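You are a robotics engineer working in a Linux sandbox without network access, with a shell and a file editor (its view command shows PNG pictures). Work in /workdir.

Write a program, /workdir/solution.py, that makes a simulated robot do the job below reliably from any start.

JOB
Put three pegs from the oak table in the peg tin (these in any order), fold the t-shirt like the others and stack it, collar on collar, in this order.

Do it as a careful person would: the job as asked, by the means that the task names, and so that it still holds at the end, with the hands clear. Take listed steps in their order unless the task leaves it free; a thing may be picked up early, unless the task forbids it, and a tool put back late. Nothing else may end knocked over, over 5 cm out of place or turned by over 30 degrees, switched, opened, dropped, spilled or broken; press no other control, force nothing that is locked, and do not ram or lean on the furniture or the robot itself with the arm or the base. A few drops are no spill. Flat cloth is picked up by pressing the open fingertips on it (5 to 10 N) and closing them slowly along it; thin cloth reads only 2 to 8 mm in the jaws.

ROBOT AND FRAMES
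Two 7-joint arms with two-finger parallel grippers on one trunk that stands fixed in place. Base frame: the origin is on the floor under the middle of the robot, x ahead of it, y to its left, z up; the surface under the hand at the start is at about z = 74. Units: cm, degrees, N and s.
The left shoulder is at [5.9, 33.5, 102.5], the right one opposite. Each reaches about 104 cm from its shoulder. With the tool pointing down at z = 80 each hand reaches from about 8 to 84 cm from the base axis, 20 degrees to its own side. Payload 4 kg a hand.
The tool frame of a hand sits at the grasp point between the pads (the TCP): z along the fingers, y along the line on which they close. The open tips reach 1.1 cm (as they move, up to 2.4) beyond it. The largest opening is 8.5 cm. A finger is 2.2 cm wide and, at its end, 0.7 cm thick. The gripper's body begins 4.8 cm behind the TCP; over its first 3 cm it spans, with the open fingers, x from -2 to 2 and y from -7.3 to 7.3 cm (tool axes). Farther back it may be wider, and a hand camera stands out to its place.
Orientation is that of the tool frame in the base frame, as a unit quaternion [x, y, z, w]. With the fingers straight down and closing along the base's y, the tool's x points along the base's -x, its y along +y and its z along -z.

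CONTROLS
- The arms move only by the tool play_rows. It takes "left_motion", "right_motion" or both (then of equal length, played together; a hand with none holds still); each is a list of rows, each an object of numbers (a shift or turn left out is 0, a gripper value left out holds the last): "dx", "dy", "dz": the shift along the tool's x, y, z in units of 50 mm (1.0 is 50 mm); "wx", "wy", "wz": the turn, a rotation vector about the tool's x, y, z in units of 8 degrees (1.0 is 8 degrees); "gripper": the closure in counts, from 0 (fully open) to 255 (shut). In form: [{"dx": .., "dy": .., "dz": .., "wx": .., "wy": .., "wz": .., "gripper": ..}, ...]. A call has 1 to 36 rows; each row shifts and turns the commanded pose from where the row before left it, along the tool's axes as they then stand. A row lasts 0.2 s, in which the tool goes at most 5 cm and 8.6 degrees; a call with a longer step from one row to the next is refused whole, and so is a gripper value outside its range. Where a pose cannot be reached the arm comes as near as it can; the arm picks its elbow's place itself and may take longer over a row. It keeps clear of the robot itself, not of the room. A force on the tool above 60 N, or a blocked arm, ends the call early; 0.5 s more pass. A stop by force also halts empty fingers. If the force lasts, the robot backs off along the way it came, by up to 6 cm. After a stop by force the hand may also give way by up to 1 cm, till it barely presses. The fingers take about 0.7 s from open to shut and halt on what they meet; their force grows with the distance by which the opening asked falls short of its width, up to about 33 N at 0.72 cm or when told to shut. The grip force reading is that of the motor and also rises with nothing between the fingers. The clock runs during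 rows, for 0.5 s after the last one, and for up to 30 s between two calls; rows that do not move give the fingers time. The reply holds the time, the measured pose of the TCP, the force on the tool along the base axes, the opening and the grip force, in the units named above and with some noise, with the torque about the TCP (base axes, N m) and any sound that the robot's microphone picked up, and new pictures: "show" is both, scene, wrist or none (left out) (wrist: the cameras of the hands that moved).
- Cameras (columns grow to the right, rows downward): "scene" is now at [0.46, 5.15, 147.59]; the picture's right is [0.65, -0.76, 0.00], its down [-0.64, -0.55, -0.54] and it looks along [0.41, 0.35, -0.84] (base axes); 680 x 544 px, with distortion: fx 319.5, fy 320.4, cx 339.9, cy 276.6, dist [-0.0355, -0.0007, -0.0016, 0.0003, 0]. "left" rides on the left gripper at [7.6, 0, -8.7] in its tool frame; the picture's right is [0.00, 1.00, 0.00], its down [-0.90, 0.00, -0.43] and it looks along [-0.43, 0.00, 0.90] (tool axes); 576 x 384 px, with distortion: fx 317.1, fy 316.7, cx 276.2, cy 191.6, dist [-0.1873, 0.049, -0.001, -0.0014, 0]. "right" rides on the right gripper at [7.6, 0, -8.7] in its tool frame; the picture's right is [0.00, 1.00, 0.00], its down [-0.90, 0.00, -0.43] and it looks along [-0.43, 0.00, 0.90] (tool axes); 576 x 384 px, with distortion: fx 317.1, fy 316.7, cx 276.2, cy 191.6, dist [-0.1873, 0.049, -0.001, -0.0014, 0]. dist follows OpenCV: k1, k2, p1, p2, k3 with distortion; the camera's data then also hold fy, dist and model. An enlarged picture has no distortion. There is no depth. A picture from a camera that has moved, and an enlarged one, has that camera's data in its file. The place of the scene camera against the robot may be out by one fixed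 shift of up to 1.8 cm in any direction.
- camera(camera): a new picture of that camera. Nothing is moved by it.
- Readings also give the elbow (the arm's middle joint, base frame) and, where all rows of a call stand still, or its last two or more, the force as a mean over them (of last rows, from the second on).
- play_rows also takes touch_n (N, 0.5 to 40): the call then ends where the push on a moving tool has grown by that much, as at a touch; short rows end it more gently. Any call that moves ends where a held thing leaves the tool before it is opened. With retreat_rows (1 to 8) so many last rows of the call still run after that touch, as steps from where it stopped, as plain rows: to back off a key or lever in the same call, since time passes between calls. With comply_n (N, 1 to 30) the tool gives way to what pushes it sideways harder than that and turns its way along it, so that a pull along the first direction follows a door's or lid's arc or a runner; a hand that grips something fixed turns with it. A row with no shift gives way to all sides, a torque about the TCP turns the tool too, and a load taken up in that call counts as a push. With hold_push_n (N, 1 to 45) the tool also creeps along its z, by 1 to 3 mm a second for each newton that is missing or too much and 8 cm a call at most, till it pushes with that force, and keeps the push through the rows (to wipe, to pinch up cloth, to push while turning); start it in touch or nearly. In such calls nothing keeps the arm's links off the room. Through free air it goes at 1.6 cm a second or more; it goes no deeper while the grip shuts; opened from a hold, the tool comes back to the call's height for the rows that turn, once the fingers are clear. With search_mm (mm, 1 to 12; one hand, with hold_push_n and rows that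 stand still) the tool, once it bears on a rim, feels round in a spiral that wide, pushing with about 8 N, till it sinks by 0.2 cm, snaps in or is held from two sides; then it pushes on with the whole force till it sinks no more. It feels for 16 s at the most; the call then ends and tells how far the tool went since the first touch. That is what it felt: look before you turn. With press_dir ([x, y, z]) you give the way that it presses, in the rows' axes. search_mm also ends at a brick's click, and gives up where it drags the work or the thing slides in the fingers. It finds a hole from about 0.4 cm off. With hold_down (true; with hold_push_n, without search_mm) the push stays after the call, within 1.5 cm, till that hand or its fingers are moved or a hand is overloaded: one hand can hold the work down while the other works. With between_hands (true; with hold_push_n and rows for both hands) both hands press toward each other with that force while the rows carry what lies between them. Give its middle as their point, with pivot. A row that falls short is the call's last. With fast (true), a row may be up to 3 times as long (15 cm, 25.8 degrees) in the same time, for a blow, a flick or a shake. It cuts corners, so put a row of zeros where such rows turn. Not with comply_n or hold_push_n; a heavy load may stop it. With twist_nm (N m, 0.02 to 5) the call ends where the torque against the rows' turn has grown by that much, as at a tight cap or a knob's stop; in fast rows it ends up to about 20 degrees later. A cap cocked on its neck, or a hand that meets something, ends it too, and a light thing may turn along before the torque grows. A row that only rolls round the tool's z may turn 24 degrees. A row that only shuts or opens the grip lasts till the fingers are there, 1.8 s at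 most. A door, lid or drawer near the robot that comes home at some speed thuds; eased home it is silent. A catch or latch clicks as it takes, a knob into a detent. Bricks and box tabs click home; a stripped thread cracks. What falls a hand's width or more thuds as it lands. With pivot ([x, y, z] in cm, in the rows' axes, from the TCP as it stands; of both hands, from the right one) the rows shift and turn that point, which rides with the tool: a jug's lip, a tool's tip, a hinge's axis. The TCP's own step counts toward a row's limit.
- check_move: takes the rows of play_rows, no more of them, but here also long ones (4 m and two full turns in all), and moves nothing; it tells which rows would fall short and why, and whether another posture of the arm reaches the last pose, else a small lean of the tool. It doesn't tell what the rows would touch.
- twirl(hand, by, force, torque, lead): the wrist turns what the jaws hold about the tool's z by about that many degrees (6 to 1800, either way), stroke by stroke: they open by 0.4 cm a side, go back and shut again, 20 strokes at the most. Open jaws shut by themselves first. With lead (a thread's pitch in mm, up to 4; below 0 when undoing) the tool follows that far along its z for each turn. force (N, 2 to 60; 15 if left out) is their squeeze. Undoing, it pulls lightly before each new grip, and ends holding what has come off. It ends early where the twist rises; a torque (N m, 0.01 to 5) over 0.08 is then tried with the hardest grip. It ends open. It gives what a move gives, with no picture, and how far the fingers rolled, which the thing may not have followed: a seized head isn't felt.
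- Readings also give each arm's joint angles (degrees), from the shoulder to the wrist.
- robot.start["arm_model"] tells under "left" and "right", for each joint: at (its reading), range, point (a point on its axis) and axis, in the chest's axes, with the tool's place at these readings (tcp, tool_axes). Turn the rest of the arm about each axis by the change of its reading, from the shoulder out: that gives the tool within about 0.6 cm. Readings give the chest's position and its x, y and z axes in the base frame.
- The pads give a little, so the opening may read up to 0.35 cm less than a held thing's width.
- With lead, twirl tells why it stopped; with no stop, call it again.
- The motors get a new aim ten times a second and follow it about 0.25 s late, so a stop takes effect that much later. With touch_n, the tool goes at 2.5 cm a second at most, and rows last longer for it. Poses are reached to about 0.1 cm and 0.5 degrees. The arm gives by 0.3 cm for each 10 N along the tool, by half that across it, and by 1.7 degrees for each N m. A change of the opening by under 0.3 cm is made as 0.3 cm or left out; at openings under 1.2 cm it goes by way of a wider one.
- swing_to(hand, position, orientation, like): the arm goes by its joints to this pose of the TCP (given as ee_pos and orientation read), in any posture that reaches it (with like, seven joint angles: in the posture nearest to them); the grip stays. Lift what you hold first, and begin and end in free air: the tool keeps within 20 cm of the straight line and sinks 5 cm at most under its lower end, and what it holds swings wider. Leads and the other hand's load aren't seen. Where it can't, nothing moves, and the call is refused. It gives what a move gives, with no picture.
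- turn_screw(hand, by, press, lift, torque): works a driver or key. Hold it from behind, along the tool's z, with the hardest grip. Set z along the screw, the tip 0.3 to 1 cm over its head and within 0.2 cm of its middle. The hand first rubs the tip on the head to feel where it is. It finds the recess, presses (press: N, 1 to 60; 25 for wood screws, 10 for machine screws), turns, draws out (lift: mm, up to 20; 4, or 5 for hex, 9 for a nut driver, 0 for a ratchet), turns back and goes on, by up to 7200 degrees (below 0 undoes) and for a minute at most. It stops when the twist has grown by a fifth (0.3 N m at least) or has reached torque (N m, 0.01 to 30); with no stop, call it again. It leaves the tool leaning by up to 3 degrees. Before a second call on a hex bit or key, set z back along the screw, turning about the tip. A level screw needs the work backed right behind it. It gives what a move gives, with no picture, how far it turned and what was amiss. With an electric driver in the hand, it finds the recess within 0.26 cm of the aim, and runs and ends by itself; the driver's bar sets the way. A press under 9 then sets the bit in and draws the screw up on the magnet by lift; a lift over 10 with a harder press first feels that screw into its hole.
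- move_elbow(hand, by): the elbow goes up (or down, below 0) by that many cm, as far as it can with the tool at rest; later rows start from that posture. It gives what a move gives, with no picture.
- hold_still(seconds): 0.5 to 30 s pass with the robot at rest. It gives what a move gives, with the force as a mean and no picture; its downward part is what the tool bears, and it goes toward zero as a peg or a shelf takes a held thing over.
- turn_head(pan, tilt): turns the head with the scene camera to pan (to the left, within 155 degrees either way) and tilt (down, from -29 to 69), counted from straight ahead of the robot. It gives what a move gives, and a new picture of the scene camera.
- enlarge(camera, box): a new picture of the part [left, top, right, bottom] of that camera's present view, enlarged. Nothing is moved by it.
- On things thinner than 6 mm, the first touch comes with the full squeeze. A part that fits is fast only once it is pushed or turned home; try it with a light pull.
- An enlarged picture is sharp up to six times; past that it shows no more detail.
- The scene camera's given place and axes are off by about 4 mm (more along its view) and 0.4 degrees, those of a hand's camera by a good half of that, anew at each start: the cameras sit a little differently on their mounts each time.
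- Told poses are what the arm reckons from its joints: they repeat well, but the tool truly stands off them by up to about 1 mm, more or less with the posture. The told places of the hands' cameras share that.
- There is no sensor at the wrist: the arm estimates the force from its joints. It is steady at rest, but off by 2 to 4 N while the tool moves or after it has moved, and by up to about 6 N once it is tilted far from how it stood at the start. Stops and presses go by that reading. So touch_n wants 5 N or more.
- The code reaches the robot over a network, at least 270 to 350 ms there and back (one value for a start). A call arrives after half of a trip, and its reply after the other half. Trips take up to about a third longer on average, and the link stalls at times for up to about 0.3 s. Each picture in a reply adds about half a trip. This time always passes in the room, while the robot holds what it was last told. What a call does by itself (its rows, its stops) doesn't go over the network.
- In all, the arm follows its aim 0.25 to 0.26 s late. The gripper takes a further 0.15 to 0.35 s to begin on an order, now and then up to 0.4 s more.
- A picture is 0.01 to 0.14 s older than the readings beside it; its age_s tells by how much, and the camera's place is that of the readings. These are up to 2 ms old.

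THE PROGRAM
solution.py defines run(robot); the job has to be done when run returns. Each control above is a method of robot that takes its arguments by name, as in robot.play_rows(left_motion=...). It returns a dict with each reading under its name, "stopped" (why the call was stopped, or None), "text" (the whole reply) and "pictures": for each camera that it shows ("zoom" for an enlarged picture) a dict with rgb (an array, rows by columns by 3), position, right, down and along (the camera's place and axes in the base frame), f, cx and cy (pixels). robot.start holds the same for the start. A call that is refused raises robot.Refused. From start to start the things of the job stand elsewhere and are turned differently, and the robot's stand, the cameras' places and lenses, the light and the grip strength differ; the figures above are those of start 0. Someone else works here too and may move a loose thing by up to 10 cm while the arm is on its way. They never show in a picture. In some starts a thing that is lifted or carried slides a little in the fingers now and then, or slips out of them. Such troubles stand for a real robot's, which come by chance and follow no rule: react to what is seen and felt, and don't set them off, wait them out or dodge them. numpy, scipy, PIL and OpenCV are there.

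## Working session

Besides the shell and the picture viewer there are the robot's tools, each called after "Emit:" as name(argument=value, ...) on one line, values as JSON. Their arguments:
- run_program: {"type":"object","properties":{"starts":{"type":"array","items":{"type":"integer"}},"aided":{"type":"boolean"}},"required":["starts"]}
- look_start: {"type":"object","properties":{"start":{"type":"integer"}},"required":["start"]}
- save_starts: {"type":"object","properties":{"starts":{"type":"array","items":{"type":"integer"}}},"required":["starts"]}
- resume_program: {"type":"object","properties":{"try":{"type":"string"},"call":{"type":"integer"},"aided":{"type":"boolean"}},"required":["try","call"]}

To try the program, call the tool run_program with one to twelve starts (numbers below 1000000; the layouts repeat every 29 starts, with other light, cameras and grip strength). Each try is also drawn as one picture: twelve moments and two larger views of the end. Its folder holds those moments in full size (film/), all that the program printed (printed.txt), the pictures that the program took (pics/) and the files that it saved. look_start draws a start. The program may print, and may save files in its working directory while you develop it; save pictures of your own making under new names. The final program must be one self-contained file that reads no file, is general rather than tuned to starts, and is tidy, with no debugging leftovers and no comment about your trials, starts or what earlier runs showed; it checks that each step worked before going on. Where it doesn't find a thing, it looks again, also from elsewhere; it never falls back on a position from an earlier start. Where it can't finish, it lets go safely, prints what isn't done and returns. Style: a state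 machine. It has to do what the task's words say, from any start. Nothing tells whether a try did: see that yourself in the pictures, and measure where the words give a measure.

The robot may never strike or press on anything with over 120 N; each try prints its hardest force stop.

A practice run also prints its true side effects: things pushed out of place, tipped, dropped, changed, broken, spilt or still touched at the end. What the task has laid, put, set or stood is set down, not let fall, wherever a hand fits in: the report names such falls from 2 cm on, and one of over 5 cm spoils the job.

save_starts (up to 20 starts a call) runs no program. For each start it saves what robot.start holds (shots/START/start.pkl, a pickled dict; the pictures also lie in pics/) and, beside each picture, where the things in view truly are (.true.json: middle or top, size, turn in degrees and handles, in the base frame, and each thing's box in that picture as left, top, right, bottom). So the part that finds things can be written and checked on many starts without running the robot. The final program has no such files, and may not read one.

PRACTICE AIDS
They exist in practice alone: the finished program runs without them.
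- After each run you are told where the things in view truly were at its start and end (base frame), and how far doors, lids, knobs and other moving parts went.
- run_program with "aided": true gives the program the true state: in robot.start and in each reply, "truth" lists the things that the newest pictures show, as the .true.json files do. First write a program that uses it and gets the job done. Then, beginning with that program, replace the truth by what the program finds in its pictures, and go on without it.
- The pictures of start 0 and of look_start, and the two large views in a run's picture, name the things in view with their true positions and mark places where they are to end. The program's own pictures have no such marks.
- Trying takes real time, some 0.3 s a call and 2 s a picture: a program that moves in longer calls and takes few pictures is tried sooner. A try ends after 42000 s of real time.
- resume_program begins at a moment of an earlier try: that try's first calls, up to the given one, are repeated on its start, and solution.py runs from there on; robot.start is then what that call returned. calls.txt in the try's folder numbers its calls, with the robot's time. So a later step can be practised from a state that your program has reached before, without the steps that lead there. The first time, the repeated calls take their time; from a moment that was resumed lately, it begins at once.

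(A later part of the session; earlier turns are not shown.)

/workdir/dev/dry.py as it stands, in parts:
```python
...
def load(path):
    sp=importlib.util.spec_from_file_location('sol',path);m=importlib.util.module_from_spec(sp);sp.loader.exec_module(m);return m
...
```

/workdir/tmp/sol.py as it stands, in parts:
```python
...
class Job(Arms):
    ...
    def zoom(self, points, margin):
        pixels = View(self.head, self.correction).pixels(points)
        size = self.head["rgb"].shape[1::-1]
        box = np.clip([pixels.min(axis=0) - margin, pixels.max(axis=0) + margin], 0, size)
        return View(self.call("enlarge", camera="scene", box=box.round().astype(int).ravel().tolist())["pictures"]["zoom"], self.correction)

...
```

```bash
cd /workdir; ls runs/009_start7/pics | tail -20 | tr '\n' ' '; echo; tail -30 runs/009_start7/log.txt | cut -c1-260; tail -20 runs/009_start7/calls.txt | cut -c1-200; cat dev/exp2.py | sed -n 1,162p | grep -n "def pinch" -A25
```

```text
117_zoom.json 117_zoom.png 127_zoom.json 127_zoom.png 138_zoom.json 138_zoom.png 149_zoom.json 149_zoom.png 159_zoom.json 159_zoom.png 168_zoom.json 168_zoom.png 176_zoom.json 176_zoom.png 184_zoom.json 184_zoom.png 190_zoom.json 190_zoom.png 195_zoom.json 195_zoom.png 
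#137 play_rows18 ['fast'] t=448.8 real=5069 l:[20.1, 76.7, 103.7] ln16 j3=24 F[0.9, 0.3, 2.0] o3.0 r:[20.1, -76.8, 103.9] ln16 j3=-27 F[-0.4, 0.2, -0.2] o3.04 
#138 enlarge
   TRUE [[24.4, 20.7, 75.3], [28.7, 1.7, 74.2], [62.3, 19.8, 74.1], [62.5, 30.6, 76.1]] [72.8, 19.4, 74.2] 0.72 76.8
== pinch ('l/r', [47.2, 21.1], 15.4, 43.2, 0.2)
#139 play_rows19 ['fast'] t=455.0 real=5079 l:[68.0, 26.9, 89.0] ln16 j3=1 F[1.3, 1.6, -0.4] o4.0 r:[26.6, 15.3, 89.2] ln24 j3=-53 F[0.2, -3.0, -1.3] o4.04 
#140 play_rows5 [] t=457.6 real=5088 l:[67.8, 26.7, 75.4] ln9 j3=2 F[0.7, 1.6, -0.1] o4.0 r:[26.4, 15.5, 75.3] ln7 j3=-41 F[-0.5, 0.3, -0.4] o4.04 
#141 play_rows7 ['hold_push_n'] t=469.4 real=5551 l:[68.2, 26.6, 74.4] ln9 j3=2 F[0.4, 2.2, 8.3] o0.32 r:[26.4, 15.6, 74.3] ln7 j3=-40 F[-0.5, 0.7, 6.6] o0.32 
== lay ('cost', 1.2, 'end', [[46.3, 24.4], 18.4, 1.0], 'back', -71.6)
#142 play_rows21 [] t=475.3 real=5797 l:[66.4, 32.9, 82.9] ln24 j3=-19 F[2.7, 0.9, 0.5] o3.04 r:[26.1, 18.1, 83.0] ln16 j3=-29 F[-1.9, 1.2, -0.3] o3.0 
== fold_onto_pile
#143 play_rows3 ['fast'] t=477.2 real=5803 l:[66.4, 33.0, 89.0] ln16 j3=-4 F[-0.3, -0.5, 0.6] o3.04 r:[26.1, 18.1, 89.1] ln24 j3=-54 F[0.2, -1.3, -1.7] o3.0 
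#144 play_rows19 ['fast'] t=482.1 real=5820 l:[20.2, 76.9, 103.9] ln16 j3=19 F[2.2, 0.2, 0.4] o3.04 r:[20.2, -76.7, 103.9] ln16 j3=-30 F[-0.6, 0.3, -1.2] o3.0 
#145 enlarge
   TRUE [[25.6, 13.6, 74.2], [29.0, 3.1, 74.2], [61.8, 21.6, 74.1], [61.7, 18.4, 74.5]] [71.3, 24.8, 74.2] 0.56 76.6
== pinch ('l/r', [48.3, 14.8], 107.6, 12.0, 0.6)
#146 play_rows17 ['fast'] t=487.9 real=5841 l:[46.4, 20.3, 89.1] ln32 j3=-53 F[1.7, 1.9, -0.1] o4.04 r:[50.4, 8.6, 88.7] ln32 j3=-74 F[0.3, -1.8, -1.4] o4.0 
#147 play_rows3 [] t=490.0 real=5883 l:[46.0, 21.8, 76.4] ln30 j3=-42 F[0.4, -0.1, 0.5] o4.04 r:[50.5, 8.0, 76.3] ln30 j3=-66 F[0.8, -1.4, -1.9] o4.0 
#148 play_rows7 ['hold_push_n'] t=501.9 real=6334 l:[46.4, 20.8, 74.9] ln30 j3=-40 F[2.9, 2.2, 7.5] o0.28 r:[50.2, 9.1, 74.8] ln30 j3=-65 F[-1.2, -2.6, 6.7] o0.36 
== lay ('cost', 2.2, 'end', [[42.6, -21.5], 93.0, 5.3], 'back', 3.0)
#149 play_rows17 [] t=507.5 real=6469 l:[68.9, -13.7, 103.6] ln52 j3=-51 F[2.3, -0.5, -1.8] o0.16 r:[69.3, -26.4, 103.4] ln39 j3=-88 F[-0.4, -3.2, -2.2] o0.32 
#150 enlarge
   TRUE [[66.1, -8.1, 80.4], [66.9, -27.4, 81.9], [69.7, -26.3, 82.0], [67.7, -15.3, 79.3]] [71.5, -21.0, 76.8] 0.14 104.2
#151 play_rows17 [] t=513.6 real=6582 l:[42.0, -13.4, 87.1] ln32 j3=-38 F[2.3, 0.6, -0.1] o3.04 r:[43.2, -29.9, 87.4] ln32 j3=-82 F[-0.4, -2.0, -2.2] o3.04 
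== check_stack
#152 play_rows1 ['fast'] t=514.8 real=6585 l:[42.0, -13.4, 89.0] ln25 j3=-33 F[1.7, 0.9, 0.0] o3.04 r:[43.2, -29.8, 89.1] ln24 j3=-83 F[0.1, -1.4, -2.1] o3.04 
#153 play_rows18 ['fast'] t=520.0 real=6595 l:[20.2, 76.7, 104.6] ln17 j3=29 F[0.5, -0.9, 0.3] o3.04 r:[20.2, -76.8, 104.1] ln16 j3=-49 F[0.1, 0.1, 0.7] o3.04 
#154 swing_to  t=523.3 real=6601 l:[20.2, 76.7, 104.6] ln17 j3=29 F[1.4, -1.9, 0.8] o3.04 r:[20.3, -76.7, 104.0] ln16 j3=1 F[-0.7, 0.7, -1.0] o3.04 
#155 enlarge
   TRUE [[62.8, -8.8, 74.3], [61.5, -29.7, 78.5], [64.0, -26.2, 78.2], [64.9, -15.2, 77.1]] [65.8, -19.9, 74.9] 0.33 81.5
   tin [[29.7, -28.2], 84.2] pile [[52.8, -21.0], 3.0]
136 444.1 s play_rows
137 448.8 s play_rows
138 449.1 s enlarge
139 455.0 s play_rows
140 457.6 s play_rows
141 469.4 s play_rows
142 475.3 s play_rows
143 477.2 s play_rows
144 482.1 s play_rows
145 482.4 s enlarge
146 487.9 s play_rows
147 490.0 s play_rows
148 501.9 s play_rows
149 507.5 s play_rows
150 507.8 s enlarge
151 513.6 s play_rows
152 514.8 s play_rows
153 520.0 s play_rows
154 523.3 s swing_to
155 523.6 s enlarge
13:    def pinch(s,spots,axes={},w=None,base=0):
14-        w=w or s.o['w']
15-        s.move({h:[x._replace(opening=w) for x in s.arc(h,above(p,base+16))] for h,p in spots.items()},1.5)
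16-        s.move({h:[Way(above(p,base+9),axes.get(h)),Way(above(p,base+2.2),axes.get(h))] for h,p in spots.items()})
17-        s.move({h:[Way(above(p,base-.3),axes.get(h))] for h,p in spots.items()},.2,touch_n=6)
18-        n=s.o['n'];rows=[{}]*(3 if len(spots)>1 else 1)+[{'gripper':float(255*(1-x/8.5)),'dx':.002*(-1)**i} for i,x in enumerate(np.linspace(w,0,n+1)[1:])]+[{'dx':.002},{'dx':-.002}]
19-        s.call('play_rows',hold_push_n=7,**{h+'_motion':rows for h in spots})
20-        return all(s.opening(h)>.08 for h in spots)
21-    def grab(s,spots,**k):
22-        for i in range(2):
23-            if s.pinch(spots,**k): return
24-            log('MISS');s.let_go({h:[] for h in spots});s.o=dict(s.o,n=6,w=4.5);s.look('miss')
25-        raise Trouble('no cloth')
26-    def let_go(s,ways,pace=1.,**k):
27-        W={}
28-        for h,w in ways.items():
29-            e=w[-1] if w else Way(s.tip(h),s.axes(h));ax=e.axes or easy_axes(h,e.tip)
30-            W[h]=w+[Way(e.tip+UP*.05*i,e.axes,3.5) for i in range(1,6)]+[Way(e.tip+UP*3.5,e.axes),Way(e.tip+UP*8,e.axes)]
31-        s.move(W,pace,**k)
32-    def lay(s,ends,way,drop,drag,pace=1.,first=()):
33-        s.let_go({h:[f[h] for f in first]+[Way(above(e-way*(drop+drag),drop+2)),Way(above(e-way*drag*.6,3)),Way(above(e,.8))] for h,e in ends.items()},pace)
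34-    def hoist(s,mid,d,H,stretch=True):
35-        at=lambda d:{h:[Way(above(mid+V(0,SIDE[h]*d/2),H))] for h in HANDS}
36-        s.move({h:[Way(above(s.tip(h),10))]+at(d)[h] for h in HANDS},1.5)
37-        if stretch:
38-            s.move(at(min(62,d+22)),.3,touch_n=5,show='scene');d=length(s.tip('left')-s.tip('right'));s.say(f'taut {d:.1f}');d-=s.o['slack']
```

View /workdir/runs/009_start7/film.png

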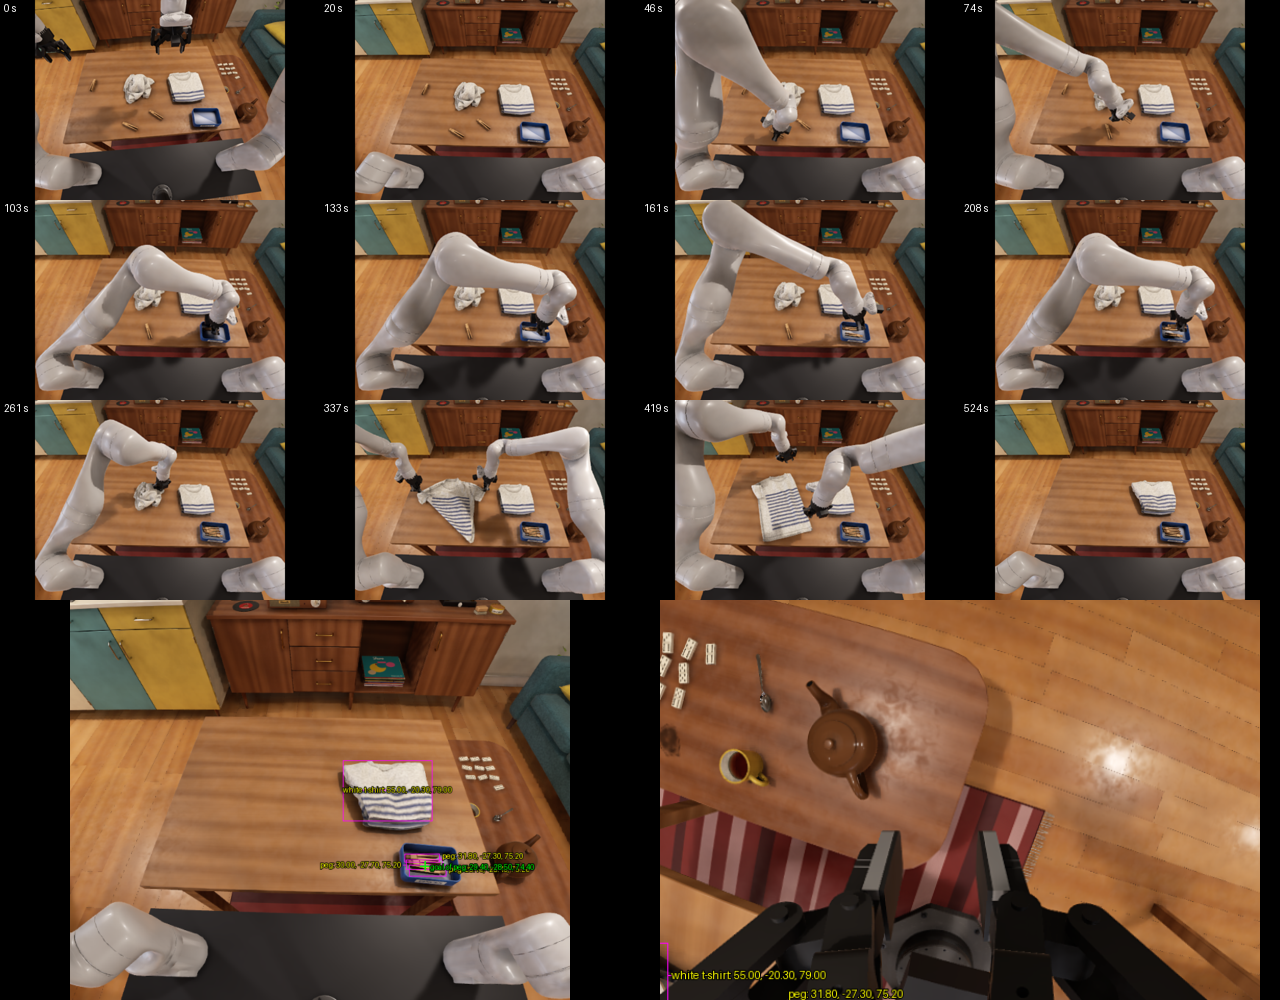

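```bash
cd /workdir; python3 -c "
import cv2,numpy as np,glob
rows=[]
for r in (7,19,13):
    fs=sorted(glob.glob(f'runs/009_start{r}/pics/*zoom.png'))[-3:]
    ims=[cv2.imread(f) for f in fs]
    print([i.shape for i in ims])
    rows.append(np.hstack([cv2.resize(i,(560,440)) for i in ims]))
cv2.imwrite('tmp/a.png',np.vstack(rows))"
```

```text
[(545, 680, 3), (545, 680, 3), (545, 680, 3)]
[(545, 680, 3), (545, 680, 3), (545, 680, 3)]
[(545, 680, 3), (545, 680, 3), (545, 680, 3)]
```

View /workdir/tmp/a.png

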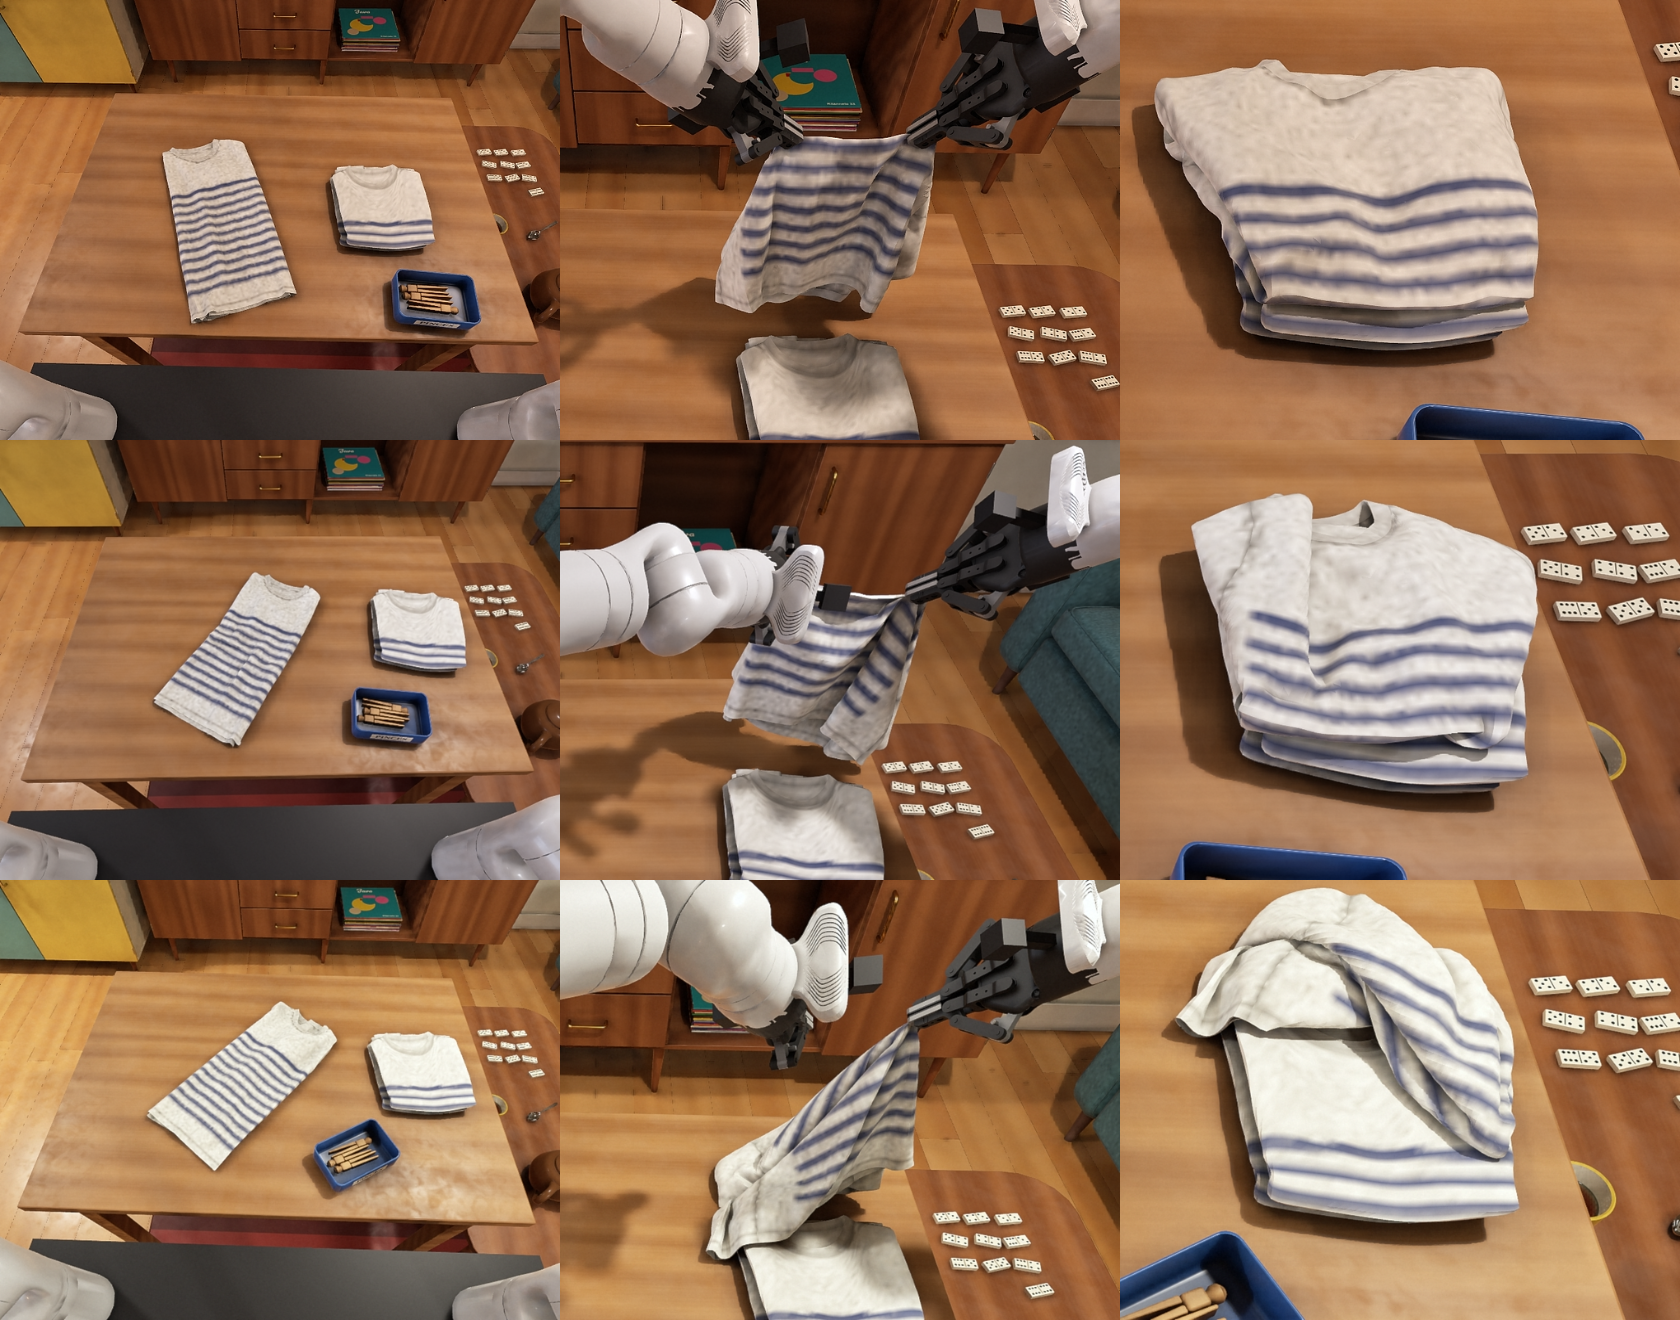

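```bash
cd /workdir; cat dev/pinches.py; cat dev/lg.sh; for r in 7 19 13; do grep -n "hold_push" runs/009_start$r/log.txt | cut -c1-200; echo; done; ls tmp/*.npy
```

```text
import sys,re
for d in sys.argv[1:]:
    L=open(d+'/log.txt').read().split('\n');what='';pt=pr=0
    print(d)
    for i,l in enumerate(L):
        m=re.match(r'== (lay_by_\w+|fold\w+|unfold)',l)
        if m: what=m[1]
        m=re.search(r't=([\d.]+) real=(\d+)',l)
        if m:
            t,r=float(m[1]),int(m[2])
            if 'hold_push' in l:
                H=re.findall(r'([lr]):\[[^,]*,[^,]*, ([\d.]+)\] ln(\d+) j3=\S+ F\[([^\]]*)\] o([\d.]+)',l)
                nxt=[x for x in L[i+1:i+6] if x.startswith('#')][0]
                print(f"  {l.split()[0]:5}{what[:16]:17}{t-pt:5.1f}s {r-pr:4d}",*[f"{h}: z{z} ln{ln:2} Fz{F.split(',')[2]:5} o{o:5}" for h,z,ln,F,o in H],'| next',re.findall(r' o([\d.]+)',nxt))
            pt,pr=t,r
#!/bin/bash
# lg.sh LOG: the log without the moves
grep -v "^#" $1 | grep -v "^== move_peg\|visible_pegs\|^   tin\|^== unfold\|survey\|^== calib\|face_up\|^== recover\|^!! lay\|^!! pinch" | sed 's/\[\[/[/g; s/\]\]/]/g; s/, /,/g; s/^== lay_by_\([a-z]*\).*/BY \1/; s/== //; s/'"'"'//g' | cut -c1-150 | tr -s ' ' | tr '\n' ' ' | sed 's/ TRUE/\nTRUE/g' | uniq | head -${2:-14} | cut -c1-330; echo
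106:#85 play_rows7 ['hold_push_n'] t=239.4 real=1212 l:[59.1, 0.3, 74.4] ln9 j3=5 F[-1.5, 1.1, 6.8] o0.0 
122:#92 play_rows7 ['hold_push_n'] t=261.4 real=1530 l:[59.9, 1.8, 74.5] ln9 j3=7 F[2.7, 0.5, 7.5] o0.16 
137:#100 play_rows7 ['hold_push_n'] t=299.9 real=2210 l:[41.4, 48.5, 74.3] ln0 j3=-7 F[3.6, -1.2, 6.5] o0.32 r:[33.0, 6.2, 74.3] ln1 j3=-34 F[-2.1, -1.0, 6.8] o0.28 
153:#109 play_rows7 ['hold_push_n'] t=337.0 real=2985 l:[57.6, 43.9, 74.3] ln0 j3=-14 F[0.2, -1.2, 6.4] o0.24 r:[59.5, -0.6, 74.4] ln9 j3=-49 F[-1.7, -1.6, 7.3] o0.28 
171:#118 play_rows7 ['hold_push_n'] t=374.7 real=3798 l:[71.0, 32.6, 74.4] ln9 j3=-2 F[1.4, 1.3, 7.1] o0.36 r:[61.7, 2.1, 74.3] ln9 j3=-40 F[-1.9, -0.9, 7.0] o0.32 
188:#127 play_rows7 ['hold_push_n'] t=411.6 real=4685 l:[71.9, 13.6, 74.6] ln17 j3=8 F[-0.3, -1.2, 7.6] o0.32 r:[30.4, 1.4, 74.2] ln0 j3=-29 F[-0.4, -1.4, 6.9] o0.4 
200:#134 play_rows7 ['hold_push_n'] t=439.9 real=5033 l:[68.2, 26.8, 74.4] ln9 j3=2 F[1.0, 2.2, 7.3] o0.0 r:[26.6, 14.6, 74.3] ln7 j3=-40 F[0.0, 0.5, 6.3] o0.44 
213:#141 play_rows7 ['hold_push_n'] t=469.4 real=5551 l:[68.2, 26.6, 74.4] ln9 j3=2 F[0.4, 2.2, 8.3] o0.32 r:[26.4, 15.6, 74.3] ln7 j3=-40 F[-0.5, 0.7, 6.6] o0.32 
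224:#148 play_rows7 ['hold_push_n'] t=501.9 real=6334 l:[46.4, 20.8, 74.9] ln30 j3=-40 F[2.9, 2.2, 7.5] o0.28 r:[50.2, 9.1, 74.8] ln30 j3=-65 F[-1.2, -2.6, 6.7] o0.36 

77:#60 play_rows7 ['hold_push_n'] t=170.1 real=930 l:[57.8, 3.7, 74.5] ln0 j3=-22 F[-1.4, 0.0, 7.1] o0.33 
91:#67 play_rows7 ['hold_push_n'] t=200.9 real=1554 l:[48.8, 43.0, 74.4] ln0 j3=8 F[-1.6, -0.7, 7.2] o0.44 r:[33.5, -2.1, 74.2] ln0 j3=-40 F[1.0, 0.5, 6.8] o0.3 
107:#76 play_rows7 ['hold_push_n'] t=237.7 real=2222 l:[54.0, 42.5, 74.4] ln0 j3=9 F[-0.2, -1.7, 6.8] o0.22 r:[56.1, -3.9, 74.2] ln0 j3=-49 F[-0.8, -0.2, 7.7] o0.33 
125:#85 play_rows7 ['hold_push_n'] t=277.0 real=3082 l:[70.6, 28.8, 74.4] ln9 j3=15 F[-2.9, -0.2, 7.1] o0.3 r:[64.3, -1.3, 74.3] ln9 j3=-47 F[0.8, 1.6, 6.9] o0.3 
143:#95 play_rows7 ['hold_push_n'] t=314.5 real=3910 l:[36.0, 21.0, 74.4] ln7 j3=-26 F[0.6, 0.0, 7.2] o0.37 r:[75.4, 2.1, 74.7] ln31 j3=-11 F[-1.5, 1.3, 7.1] o0.33 
155:#102 play_rows7 ['hold_push_n'] t=347.9 real=4678 l:[29.6, 6.1, 74.4] ln7 j3=-36 F[0.1, -1.4, 6.9] o0.37 r:[67.0, -12.4, 74.4] ln9 j3=-23 F[-0.4, 0.0, 6.7] o0.41 
167:#110 play_rows7 ['hold_push_n'] t=380.2 real=5039 l:[54.9, 10.2, 75.1] ln30 j3=-57 F[1.4, -1.1, 8.0] o0.33 r:[48.9, -0.5, 74.9] ln30 j3=-24 F[-1.8, -2.9, 5.8] o0.0 
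180:#117 play_rows7 ['hold_push_n'] t=405.5 real=5504 l:[54.3, 10.7, 75.1] ln30 j3=-58 F[0.7, -0.1, 7.8] o0.33 r:[48.4, -0.2, 74.9] ln30 j3=-23 F[-3.5, -2.8, 5.8] o0.18 

77:#60 play_rows7 ['hold_push_n'] t=149.9 real=675 l:[56.6, 1.8, 74.2] ln0 j3=-23 F[0.3, -0.8, 7.0] o0.0 
93:#67 play_rows7 ['hold_push_n'] t=176.1 real=1267 l:[56.5, 2.8, 74.4] ln0 j3=-22 F[1.6, -0.2, 6.8] o0.32 
108:#75 play_rows7 ['hold_push_n'] t=212.9 real=1850 l:[53.5, 49.5, 74.3] ln0 j3=-7 F[-0.5, -1.3, 7.0] o0.35 r:[32.8, 7.0, 74.3] ln0 j3=-39 F[0.2, 1.2, 7.0] o0.21 
124:#84 play_rows7 ['hold_push_n'] t=254.6 real=2716 l:[58.0, 45.1, 74.4] ln0 j3=-10 F[-0.5, -2.2, 6.6] o0.38 r:[56.4, -2.2, 74.2] ln0 j3=-44 F[-2.0, -0.4, 6.8] o0.28 
142:#93 play_rows7 ['hold_push_n'] t=289.5 real=3575 l:[67.5, 29.8, 74.2] ln0 j3=-10 F[0.1, -0.9, 6.9] o0.28 r:[57.1, 0.7, 74.3] ln0 j3=-40 F[-1.6, -0.9, 6.9] o0.35 
159:#102 play_rows7 ['hold_push_n'] t=326.8 real=4465 l:[42.5, 28.5, 74.2] ln0 j3=-21 F[2.0, -1.4, 6.5] o0.35 r:[76.1, 2.5, 74.9] ln37 j3=5 F[-4.9, -0.5, 6.1] o0.38 
171:#109 play_rows7 ['hold_push_n'] t=354.3 real=4931 l:[32.1, 14.8, 74.4] ln7 j3=-31 F[2.5, -1.7, 6.5] o0.21 r:[66.4, -10.7, 74.4] ln9 j3=-15 F[-0.8, 0.2, 6.0] o0.24 
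182:#116 play_rows7 ['hold_push_n'] t=386.6 real=5289 l:[58.0, 14.6, 74.9] ln30 j3=-44 F[1.6, 0.9, 6.8] o0.17 r:[50.1, 5.1, 74.8] ln31 j3=2 F[-0.3, -0.6, 6.5] o0.21 

tmp/strip.npy
tmp/strip0.02.npy
```

```bash
cd /workdir; for r in runs/008_start* runs/006_start*; do echo $r; grep -h "hold_push" $r/log.txt $r/printed.txt 2>/dev/null | cut -c1-220; done | head -90
```

```text
runs/008_start16
#43 play_rows4 ['hold_push_n'] t=114.9 real=338 l:[54.7, -1.1, 74.3] ln0 j3=-30 F[1.3, 2.1, 7.7] o0.32 
#52 play_rows6 ['hold_push_n'] t=143.3 real=958 l:[46.1, 43.5, 74.3] ln1 j3=-15 F[2.0, -1.9, 6.4] o0.48 r:[45.6, -1.5, 74.4] ln1 j3=-26 F[-1.6, 0.5, 7.4] o0.67 
#63 play_rows6 ['hold_push_n'] t=176.2 real=2121 l:[72.5, 41.9, 74.3] ln1 j3=-16 F[-0.1, -2.4, 7.1] o0.64 r:[54.0, 12.9, 74.3] ln0 j3=-29 F[1.4, -1.3, 7.2] o0.56 
#74 play_rows6 ['hold_push_n'] t=211.9 real=2937 l:[70.7, 2.8, 74.3] ln4 j3=-21 F[1.4, 2.7, 6.6] o0.48 r:[46.3, -1.2, 74.3] ln1 j3=-30 F[0.7, 0.5, 7.8] o0.45 
#89 play_rows4 ['hold_push_n'] t=256.5 real=3384 l:[43.0, 36.5, 74.2] ln1 j3=-15 F[2.3, -2.7, 7.1] o0.32 
#98 play_rows4 ['hold_push_n'] t=280.6 real=3687 l:[45.7, 7.4, 74.5] ln0 j3=-27 F[0.2, 1.4, 7.0] o0.64 
#107 play_rows6 ['hold_push_n'] t=307.2 real=4146 l:[46.5, 40.2, 74.2] ln1 j3=-15 F[1.2, 1.9, 7.7] o0.56 r:[74.0, 25.4, 74.9] ln36 j3=-29 F[-0.3, -1.4, 7.4] o0.4 
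#116 play_rows6 ['hold_push_n'] t=335.9 real=4591 l:[73.4, 2.5, 74.3] ln8 j3=-16 F[0.5, 1.2, 7.1] o0.51 r:[45.1, 0.8, 74.5] ln0 j3=-38 F[0.6, -1.5, 6.9] o0.67 
#129 play_rows6 ['hold_push_n'] t=376.4 real=5112 l:[34.3, 23.2, 74.3] ln2 j3=-17 F[1.3, 0.7, 5.4] o0.35 r:[33.7, 6.9, 74.2] ln0 j3=-29 F[1.9, -1.0, 7.1] o0.32 
runs/008_start17
#43 play_rows5 ['hold_push_n'] t=120.0 real=472 l:[62.4, 4.2, 74.3] ln0 j3=-15 F[-1.3, 0.9, 6.9] o0.29 
#52 play_rows7 ['hold_push_n'] t=145.4 real=965 l:[46.7, 42.5, 74.5] ln0 j3=-2 F[-1.4, -1.9, 7.4] o0.48 r:[49.4, -2.9, 74.5] ln1 j3=-16 F[-2.2, 2.6, 7.7] o0.68 
#63 play_rows7 ['hold_push_n'] t=179.5 real=2080 l:[74.8, 42.6, 74.5] ln1 j3=-1 F[0.6, -0.7, 6.3] o0.43 r:[54.1, 13.9, 74.2] ln0 j3=-21 F[-0.5, 3.4, 6.8] o0.36 
#74 play_rows7 ['hold_push_n'] t=217.3 real=2963 l:[77.7, 2.3, 74.6] ln15 j3=-4 F[-1.4, 1.0, 6.4] o0.4 r:[48.7, -3.4, 74.2] ln1 j3=-25 F[0.9, 1.2, 7.0] o0.32 
#89 play_rows5 ['hold_push_n'] t=262.1 real=3360 l:[46.2, 42.8, 74.2] ln1 j3=0 F[-0.3, -0.4, 7.0] o0.43 
#98 play_rows5 ['hold_push_n'] t=288.2 real=3696 l:[47.3, 2.3, 74.4] ln0 j3=-11 F[-1.5, 0.6, 7.2] o0.43 
#107 play_rows7 ['hold_push_n'] t=311.9 real=3885 l:[50.0, 44.6, 74.1] ln0 j3=4 F[-2.1, -0.1, 7.1] o4.0 r:[80.9, 33.9, 74.9] ln55 j3=-26 F[-1.0, 2.3, 3.2] o4.0 
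#117 play_rows7 ['hold_push_n'] t=341.6 real=4084 l:[74.5, 6.6, 74.3] ln7 j3=-17 F[-0.8, 0.4, 7.2] o0.36 r:[46.8, 6.0, 74.3] ln0 j3=-32 F[-0.8, 2.1, 6.8] o0.4 
#131 play_rows7 ['hold_push_n'] t=387.9 real=4432 l:[80.4, 28.2, 74.5] ln9 j3=-13 F[-2.9, 0.9, 7.7] o0.43 r:[76.6, 12.4, 74.4] ln25 j3=-27 F[-1.9, 1.8, 7.1] o0.0 
#140 play_rows11 ['hold_push_n'] t=418.3 real=4894 l:[80.4, 28.2, 74.5] ln9 j3=-12 F[-1.9, 1.9, 6.5] o0.68 r:[76.6, 12.1, 74.5] ln26 j3=-26 F[-1.3, 1.0, 7.2] o0.0 
runs/008_start19
#43 play_rows7 ['hold_push_n'] t=120.7 real=396 l:[57.5, 3.0, 74.5] ln0 j3=-28 F[0.9, -0.5, 6.4] o0.18 
#53 play_rows9 ['hold_push_n'] t=150.2 real=1045 l:[47.1, 42.2, 74.5] ln0 j3=-14 F[-0.3, -2.6, 7.5] o0.41 r:[49.4, -2.5, 74.7] ln1 j3=-21 F[0.5, 2.4, 7.7] o0.52 
#64 play_rows9 ['hold_push_n'] t=187.8 real=2328 l:[71.9, 42.2, 74.5] ln0 j3=-15 F[-1.2, -2.5, 7.5] o0.44 r:[52.7, 13.1, 74.2] ln1 j3=-24 F[0.8, -1.2, 7.3] o0.37 
#75 play_rows9 ['hold_push_n'] t=222.3 real=3055 l:[74.5, 2.7, 74.6] ln9 j3=-19 F[0.5, 0.9, 6.7] o0.44 r:[44.6, -3.3, 74.2] ln1 j3=-27 F[1.4, -0.6, 7.4] o0.3 
#90 play_rows7 ['hold_push_n'] t=269.1 real=3512 l:[42.6, 39.5, 74.5] ln0 j3=-13 F[0.4, 0.4, 6.2] o0.37 
#99 play_rows7 ['hold_push_n'] t=294.4 real=3920 l:[44.2, 5.4, 74.4] ln1 j3=-25 F[1.2, 0.0, 8.2] o0.81 
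#108 play_rows7 ['hold_push_n'] t=321.0 real=4229 l:[44.4, 37.5, 74.5] ln0 j3=-13 F[0.3, 0.2, 7.0] o0.41 
#117 play_rows7 ['hold_push_n'] t=342.9 real=4433 l:[75.4, 31.3, 74.4] ln0 j3=-10 F[-0.3, -2.8, 6.7] o0.44 
#126 play_rows7 ['hold_push_n'] t=367.1 real=4851 l:[43.8, 3.7, 74.4] ln0 j3=-22 F[-0.1, -2.0, 7.0] o0.48 
#135 play_rows7 ['hold_push_n'] t=390.3 real=5203 l:[66.2, 4.3, 74.4] ln0 j3=-15 F[0.5, -0.2, 6.8] o0.37 
#148 play_rows9 ['hold_push_n'] t=434.1 real=5582 l:[33.6, 31.7, 74.4] ln5 j3=-14 F[-0.9, -2.2, 7.3] o0.44 r:[31.2, 15.6, 74.5] ln0 j3=-19 F[2.4, 1.2, 7.1] o0.33 
runs/008_start20
#43 play_rows5 ['hold_push_n'] t=122.5 real=494 l:[52.4, 5.5, 74.2] ln0 j3=-37 F[0.1, -1.7, 6.0] o0.4 
#53 play_rows7 ['hold_push_n'] t=156.4 real=1251 l:[47.4, 42.1, 74.3] ln0 j3=-24 F[0.3, -2.3, 8.2] o0.51 r:[45.7, -3.7, 74.2] ln0 j3=-25 F[2.1, -0.6, 7.1] o0.35 
#64 play_rows7 ['hold_push_n'] t=193.4 real=2432 l:[70.1, 46.5, 74.5] ln0 j3=-25 F[-1.6, -2.4, 7.2] o0.45 r:[41.7, 10.5, 74.2] ln0 j3=-32 F[1.8, -1.6, 6.6] o0.45 
#75 play_rows7 ['hold_push_n'] t=231.6 real=3170 l:[43.5, 36.7, 74.2] ln0 j3=-22 F[0.4, -4.4, 8.8] o0.51 r:[41.8, 4.7, 74.3] ln0 j3=-33 F[1.7, -0.4, 6.2] o0.19 
#90 play_rows5 ['hold_push_n'] t=281.0 real=3703 l:[43.7, 43.5, 74.4] ln0 j3=-28 F[0.4, -1.1, 6.8] o0.56 
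#99 play_rows5 ['hold_push_n'] t=306.3 real=4004 l:[79.1, 31.5, 74.4] ln7 j3=-29 F[-0.6, -0.8, 7.1] o0.51 
#108 play_rows5 ['hold_push_n'] t=331.9 real=4275 l:[53.2, 42.1, 74.4] ln0 j3=-28 F[0.6, 0.1, 6.4] o0.4 
#117 play_rows5 ['hold_push_n'] t=358.2 real=4547 l:[72.6, 4.3, 74.3] ln6 j3=-30 F[-1.6, -0.9, 6.5] o0.4 
#126 play_rows5 ['hold_push_n'] t=386.3 real=5017 l:[47.2, 4.1, 74.2] ln0 j3=-36 F[0.1, -1.1, 7.1] o0.56 
#139 play_rows7 ['hold_push_n'] t=425.8 real=5268 l:[77.9, 25.4, 74.2] ln5 j3=-26 F[-0.7, -1.8, 6.9] o0.0 r:[74.1, 10.0, 74.4] ln19 j3=-15 F[-0.5, 0.4, 8.3] o0.0 
#148 play_rows11 ['hold_push_n'] t=452.2 real=5464 l:[78.1, 25.3, 74.3] ln6 j3=-26 F[-1.8, -3.5, 7.3] o0.16 r:[73.9, 10.1, 74.5] ln20 j3=-14 F[0.1, 0.5, 7.0] o0.0 
runs/008_start21
#55 play_rows7 ['hold_push_n'] t=150.4 real=470 l:[58.6, 5.4, 74.3] ln1 j3=-30 F[0.1, 0.6, 6.7] o0.33 
#65 play_rows9 ['hold_push_n'] t=185.3 real=1577 l:[47.7, 43.2, 74.4] ln0 j3=-16 F[1.3, 0.2, 7.2] o0.27 r:[50.5, -2.5, 74.3] ln1 j3=-24 F[-0.2, 2.8, 6.7] o0.6 
runs/008_start7
#43 play_rows6 ['hold_push_n'] t=129.2 real=656 l:[59.1, 0.7, 74.4] ln0 j3=-14 F[3.4, 1.4, 6.8] o0.32 
#53 play_rows8 ['hold_push_n'] t=161.8 real=1592 l:[47.4, 42.5, 74.4] ln1 j3=0 F[1.6, -0.5, 6.6] o0.36 r:[43.9, -0.9, 74.3] ln0 j3=-26 F[-2.2, 0.9, 6.7] o0.44 
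#64 play_rows8 ['hold_push_n'] t=198.3 real=2806 l:[69.1, 44.6, 74.5] ln0 j3=2 F[1.5, -2.2, 7.2] o0.48 r:[44.6, 12.2, 74.2] ln0 j3=-30 F[1.3, -0.6, 7.0] o0.4 
#75 play_rows8 ['hold_push_n'] t=236.5 real=3379 l:[43.0, 36.6, 74.3] ln0 j3=-3 F[0.7, -2.0, 6.9] o0.4 r:[42.8, 4.9, 74.2] ln0 j3=-30 F[-1.7, 1.3, 7.9] o0.28 
#90 play_rows6 ['hold_push_n'] t=287.4 real=3953 l:[42.9, 39.3, 74.2] ln0 j3=-6 F[1.2, 0.2, 7.0] o0.28 
#99 play_rows6 ['hold_push_n'] t=312.6 real=4162 l:[40.8, 2.8, 74.2] ln0 j3=-20 F[2.0, 3.4, 7.9] o0.28 
#108 play_rows6 ['hold_push_n'] t=339.0 real=4448 l:[44.9, 41.8, 74.3] ln0 j3=-6 F[2.5, 2.2, 7.0] o0.4 
#117 play_rows6 ['hold_push_n'] t=363.1 real=4918 l:[68.9, 34.7, 74.4] ln0 j3=-2 F[2.5, -2.4, 7.1] o0.24 
#126 play_rows6 ['hold_push_n'] t=389.9 real=5252 l:[38.1, 5.2, 74.2] ln0 j3=-15 F[3.3, 0.3, 7.1] o0.36 
#135 play_rows6 ['hold_push_n'] t=417.6 real=5570 l:[59.8, 8.3, 74.2] ln0 j3=-10 F[2.3, 3.2, 6.9] o0.36 
#148 play_rows8 ['hold_push_n'] t=459.2 real=5954 l:[34.6, 36.3, 74.5] ln4 j3=-6 F[2.7, 0.8, 7.5] o0.28 r:[30.7, 20.3, 74.4] ln0 j3=-30 F[-0.1, -0.2, 6.6] o0.36 
runs/006_start13
runs/006_start14
runs/006_start17
runs/006_start19
runs/006_start20
runs/006_start7
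```

```bash
cd /workdir; sed -n 1,12p dev/exp2.py | cut -c1-260; sed -n 39,162p dev/exp2.py | cut -c1-220 | grep -n "OPT\|s.o=\|w=\|dict(" 
```

```text
import sys
def V(*a): return np.array(a,float)
class Exp(Arms):
    def thing(s,n): return [t for t in s.now['truth'] if t['name']==n]
    def K(s): t=s.thing('white t-shirt')[0];return {**{i+1:V(*p[:2]) for i,p in enumerate(t['own_corners'])},'n':V(*t['neck'][:2]),'c':V(*t['centre'][:2])}
    def say(s,tag):
        t=s.thing('white t-shirt')[0];K=s.K()
        log('  SHIRT',tag,t['own_corners'],t['neck'],'open',t['lies_open'],'top',t['top_z'],' '.join(f'{a}{b}={length(K[a]-K[b]):.1f}' for a,b in((1,2),(3,4),(1,4),(2,3),(2,4),(1,3))),[(k,v) for k,v in t.items() if k not in('own_corners','neck','lies_open','to
    def look(s,tag):
        s.park();s.call('camera',camera='scene');s.say(tag)
        s.pic=s.call('enlarge',camera='scene',box=[150,110,530,414])['pictures']['zoom']
5:        P=sorted([s.inset(a),s.inset(b)],key=lambda p:-bearing(p));s.grab(dict(zip(HANDS,P)));return length(P[0]-P[1])
8:        K=s.K();c=s.pic;P=above(K['c']+np.mgrid[-13:13:.3,-13:13:.3].reshape(2,-1).T,.5)-c['position'];w=P@c['along']
19:        s.move({h:[Way(s.tip(h),tool_axes(outward(h,s.tip(h)),max(25,least_lean(h,s.tip(h)))),0)] for h in HANDS},show='wrist')
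38:            s.move({h:[x._replace(opening=4.5) for x in s.arc(h,above(p,17))]},1.5,show='both')
43:            s.move({h:[Way(above(p,10),A),Way(above((p+q)/2,15)),Way(above(q,12),B)]},show='wrist');s.move({h:[Way(above(q,3.5),B)]});s.move({h:[Way(above(q,-.2),B)]},.15,touch_n=6);s.grip([h],2.6)
45:OPT={53.8:dict(deep=2,w=4.,n=4,slack=3,side='sh',half='collar',carry=1,pace=1.),
46:     52.4:dict(deep=6,w=3.,n=2,slack=2,side='hs',half='hem',carry=1,pace=1.),
47:     50.5:dict(deep=2,w=4.,n=1,slack=3,side='two',half='collar',carry=2,pace=1.6),
48:     53.3:dict(deep=2,w=3.,n=4,slack=2,side='mid',half='hem',carry=2,pace=1.),
49:     57.8:dict(deep=6,w=4.,n=2,slack=3,side='two',half='hem',carry=1,pace=1.6),
50:     54.7:dict(deep=8,w=3.5,n=3,slack=2,side='sh',half='collar',carry=2,pace=1.)}
90:            try: g.over(dict(zip(HANDS,M)))
100:    M=sorted([(at(sg*8.3,b0),at(sg*8.3,b1)) for sg in(1,-1)],key=lambda m:-m[0][1]);g.over(dict(zip(HANDS,M)),.75,end=2.6);g.look('G');g.wrists(g.K()['c']);g.park()
104:        g.grab({h:grip+across(-v)*SIDE[h]*8 for h in HANDS});E={h:end+across(pv)*SIDE[h]*8 for h in HANDS};g.move({h:[Way(above(g.tip(h),28))] for h in HANDS},show='scene')
107:        h='right';yaw=bearing(-v)+90;A=jaw_axes(h,above(grip,0),bearing(v))
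109:        g.grab({h:grip},axes={h:A},w=5);yaw=bearing(A.apply([1,0,0]));y2=yaw+wrap(bearing(pv)-bearing(-v))
111:        g.move({h:[W(grip,28,yaw)]},show='scene')
113:    g.look('H');g.move({'right':g.arc('right',above(pc-V(8,0),30))},1.5,show='wrist');g.park()
115:    g=Exp(robot);c=pickle_start(robot);c=min(OPT,key=lambda k:abs(k-c));g.o=OPT[c];log(g.o)
```

```bash
cd /workdir; ls runs/009_start19/pics | tail -12 | tr '\n' ' '; python3 - <<'E'
import pickle
s=pickle.load(open('runs/009_start7/st145.pkl','rb'))
print(s.keys()); print(s['text'][-1500:]); print(s['truth'])
E
cat runs/009_start7/printed.txt | tail -20
```

```text
123_zoom.json 123_zoom.png 131_zoom.json 131_zoom.png 141_zoom.json 141_zoom.png 149_zoom.json 149_zoom.png 155_zoom.json 155_zoom.png 160_zoom.json 160_zoom.png dict_keys(['stopped', 'text', 't', 'left_ee_pos', 'left_orientation', 'left_contact_force', 'left_ft_torque', 'left_opening', 'left_finger_force', 'left_joint angles', 'left_elbow', 'right_ee_pos', 'right_orientation', 'right_contact_force', 'right_ft_torque', 'right_opening', 'right_finger_force', 'right_joint angles', 'right_elbow', 'chest position', 'chest axes', 'head pan, tilt', 'truth', 'pictures', 'arm_model', '1.30 times; it has an f, cx and cy of its own', "left joints allow a turn about the tool's z of", "right joints allow a turn about the tool's z of", '4.83 times; it has an f, cx and cy of its own', '1.26 times; it has an f, cx and cy of its own', 'taken', 'left_mean force', 'right_mean force', 'stopped in row 5 (left hand)', 'stopped in row 9 (left hand)', 'stopped in row 7 (left hand)', 'job'])
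1.26 times; it has an f, cx and cy of its own
[{'name': 'peg', 'centre': [30.0, -27.7, 75.2], 'size': [9.7, 1.6, 1.6], 'yaw': 85.0, 'tilt': 180, 'foot_top_z': [74.4, 76.0]}, {'name': 'dolly tin', 'top': [29.4, -28.5, 74.4], 'size': [14.4, 9.4], 'yaw': -95.0}, {'name': 'peg', 'centre': [31.8, -27.3, 75.2], 'size': [9.7, 1.6, 1.6], 'yaw': 87.0, 'tilt': 0, 'foot_top_z': [74.4, 76.0]}, {'name': 'peg', 'centre': [28.1, -28.4, 75.2], 'size': [9.7, 1.6, 1.6], 'yaw': -97.0, 'tilt': 0, 'foot_top_z': [74.4, 76.0]}, {'name': 'white t-shirt', 'centre': [51.4, 16.1, 74.7], 'corners': [[24.1, 18.3, 74.8], [30.7, -1.9, 74.3], [73.4, 12.7, 74.4], [68.8, 32.6, 74.8]], 'top_z': 76.6, 'own_corners': [[25.6, 13.6, 74.2], [29.0, 3.1, 74.2], [61.8, 21.6, 74.1], [61.7, 18.4, 74.5]], 'lies_open': 0.56, 'neck': [71.3, 24.8, 74.2]}]
move_peg: stopped in row 5 (left hand): the held thing left the tool; the commanded pose is now the measured one
unfold: a pinch came up empty
fold_second_side: a pinch came up empty
```

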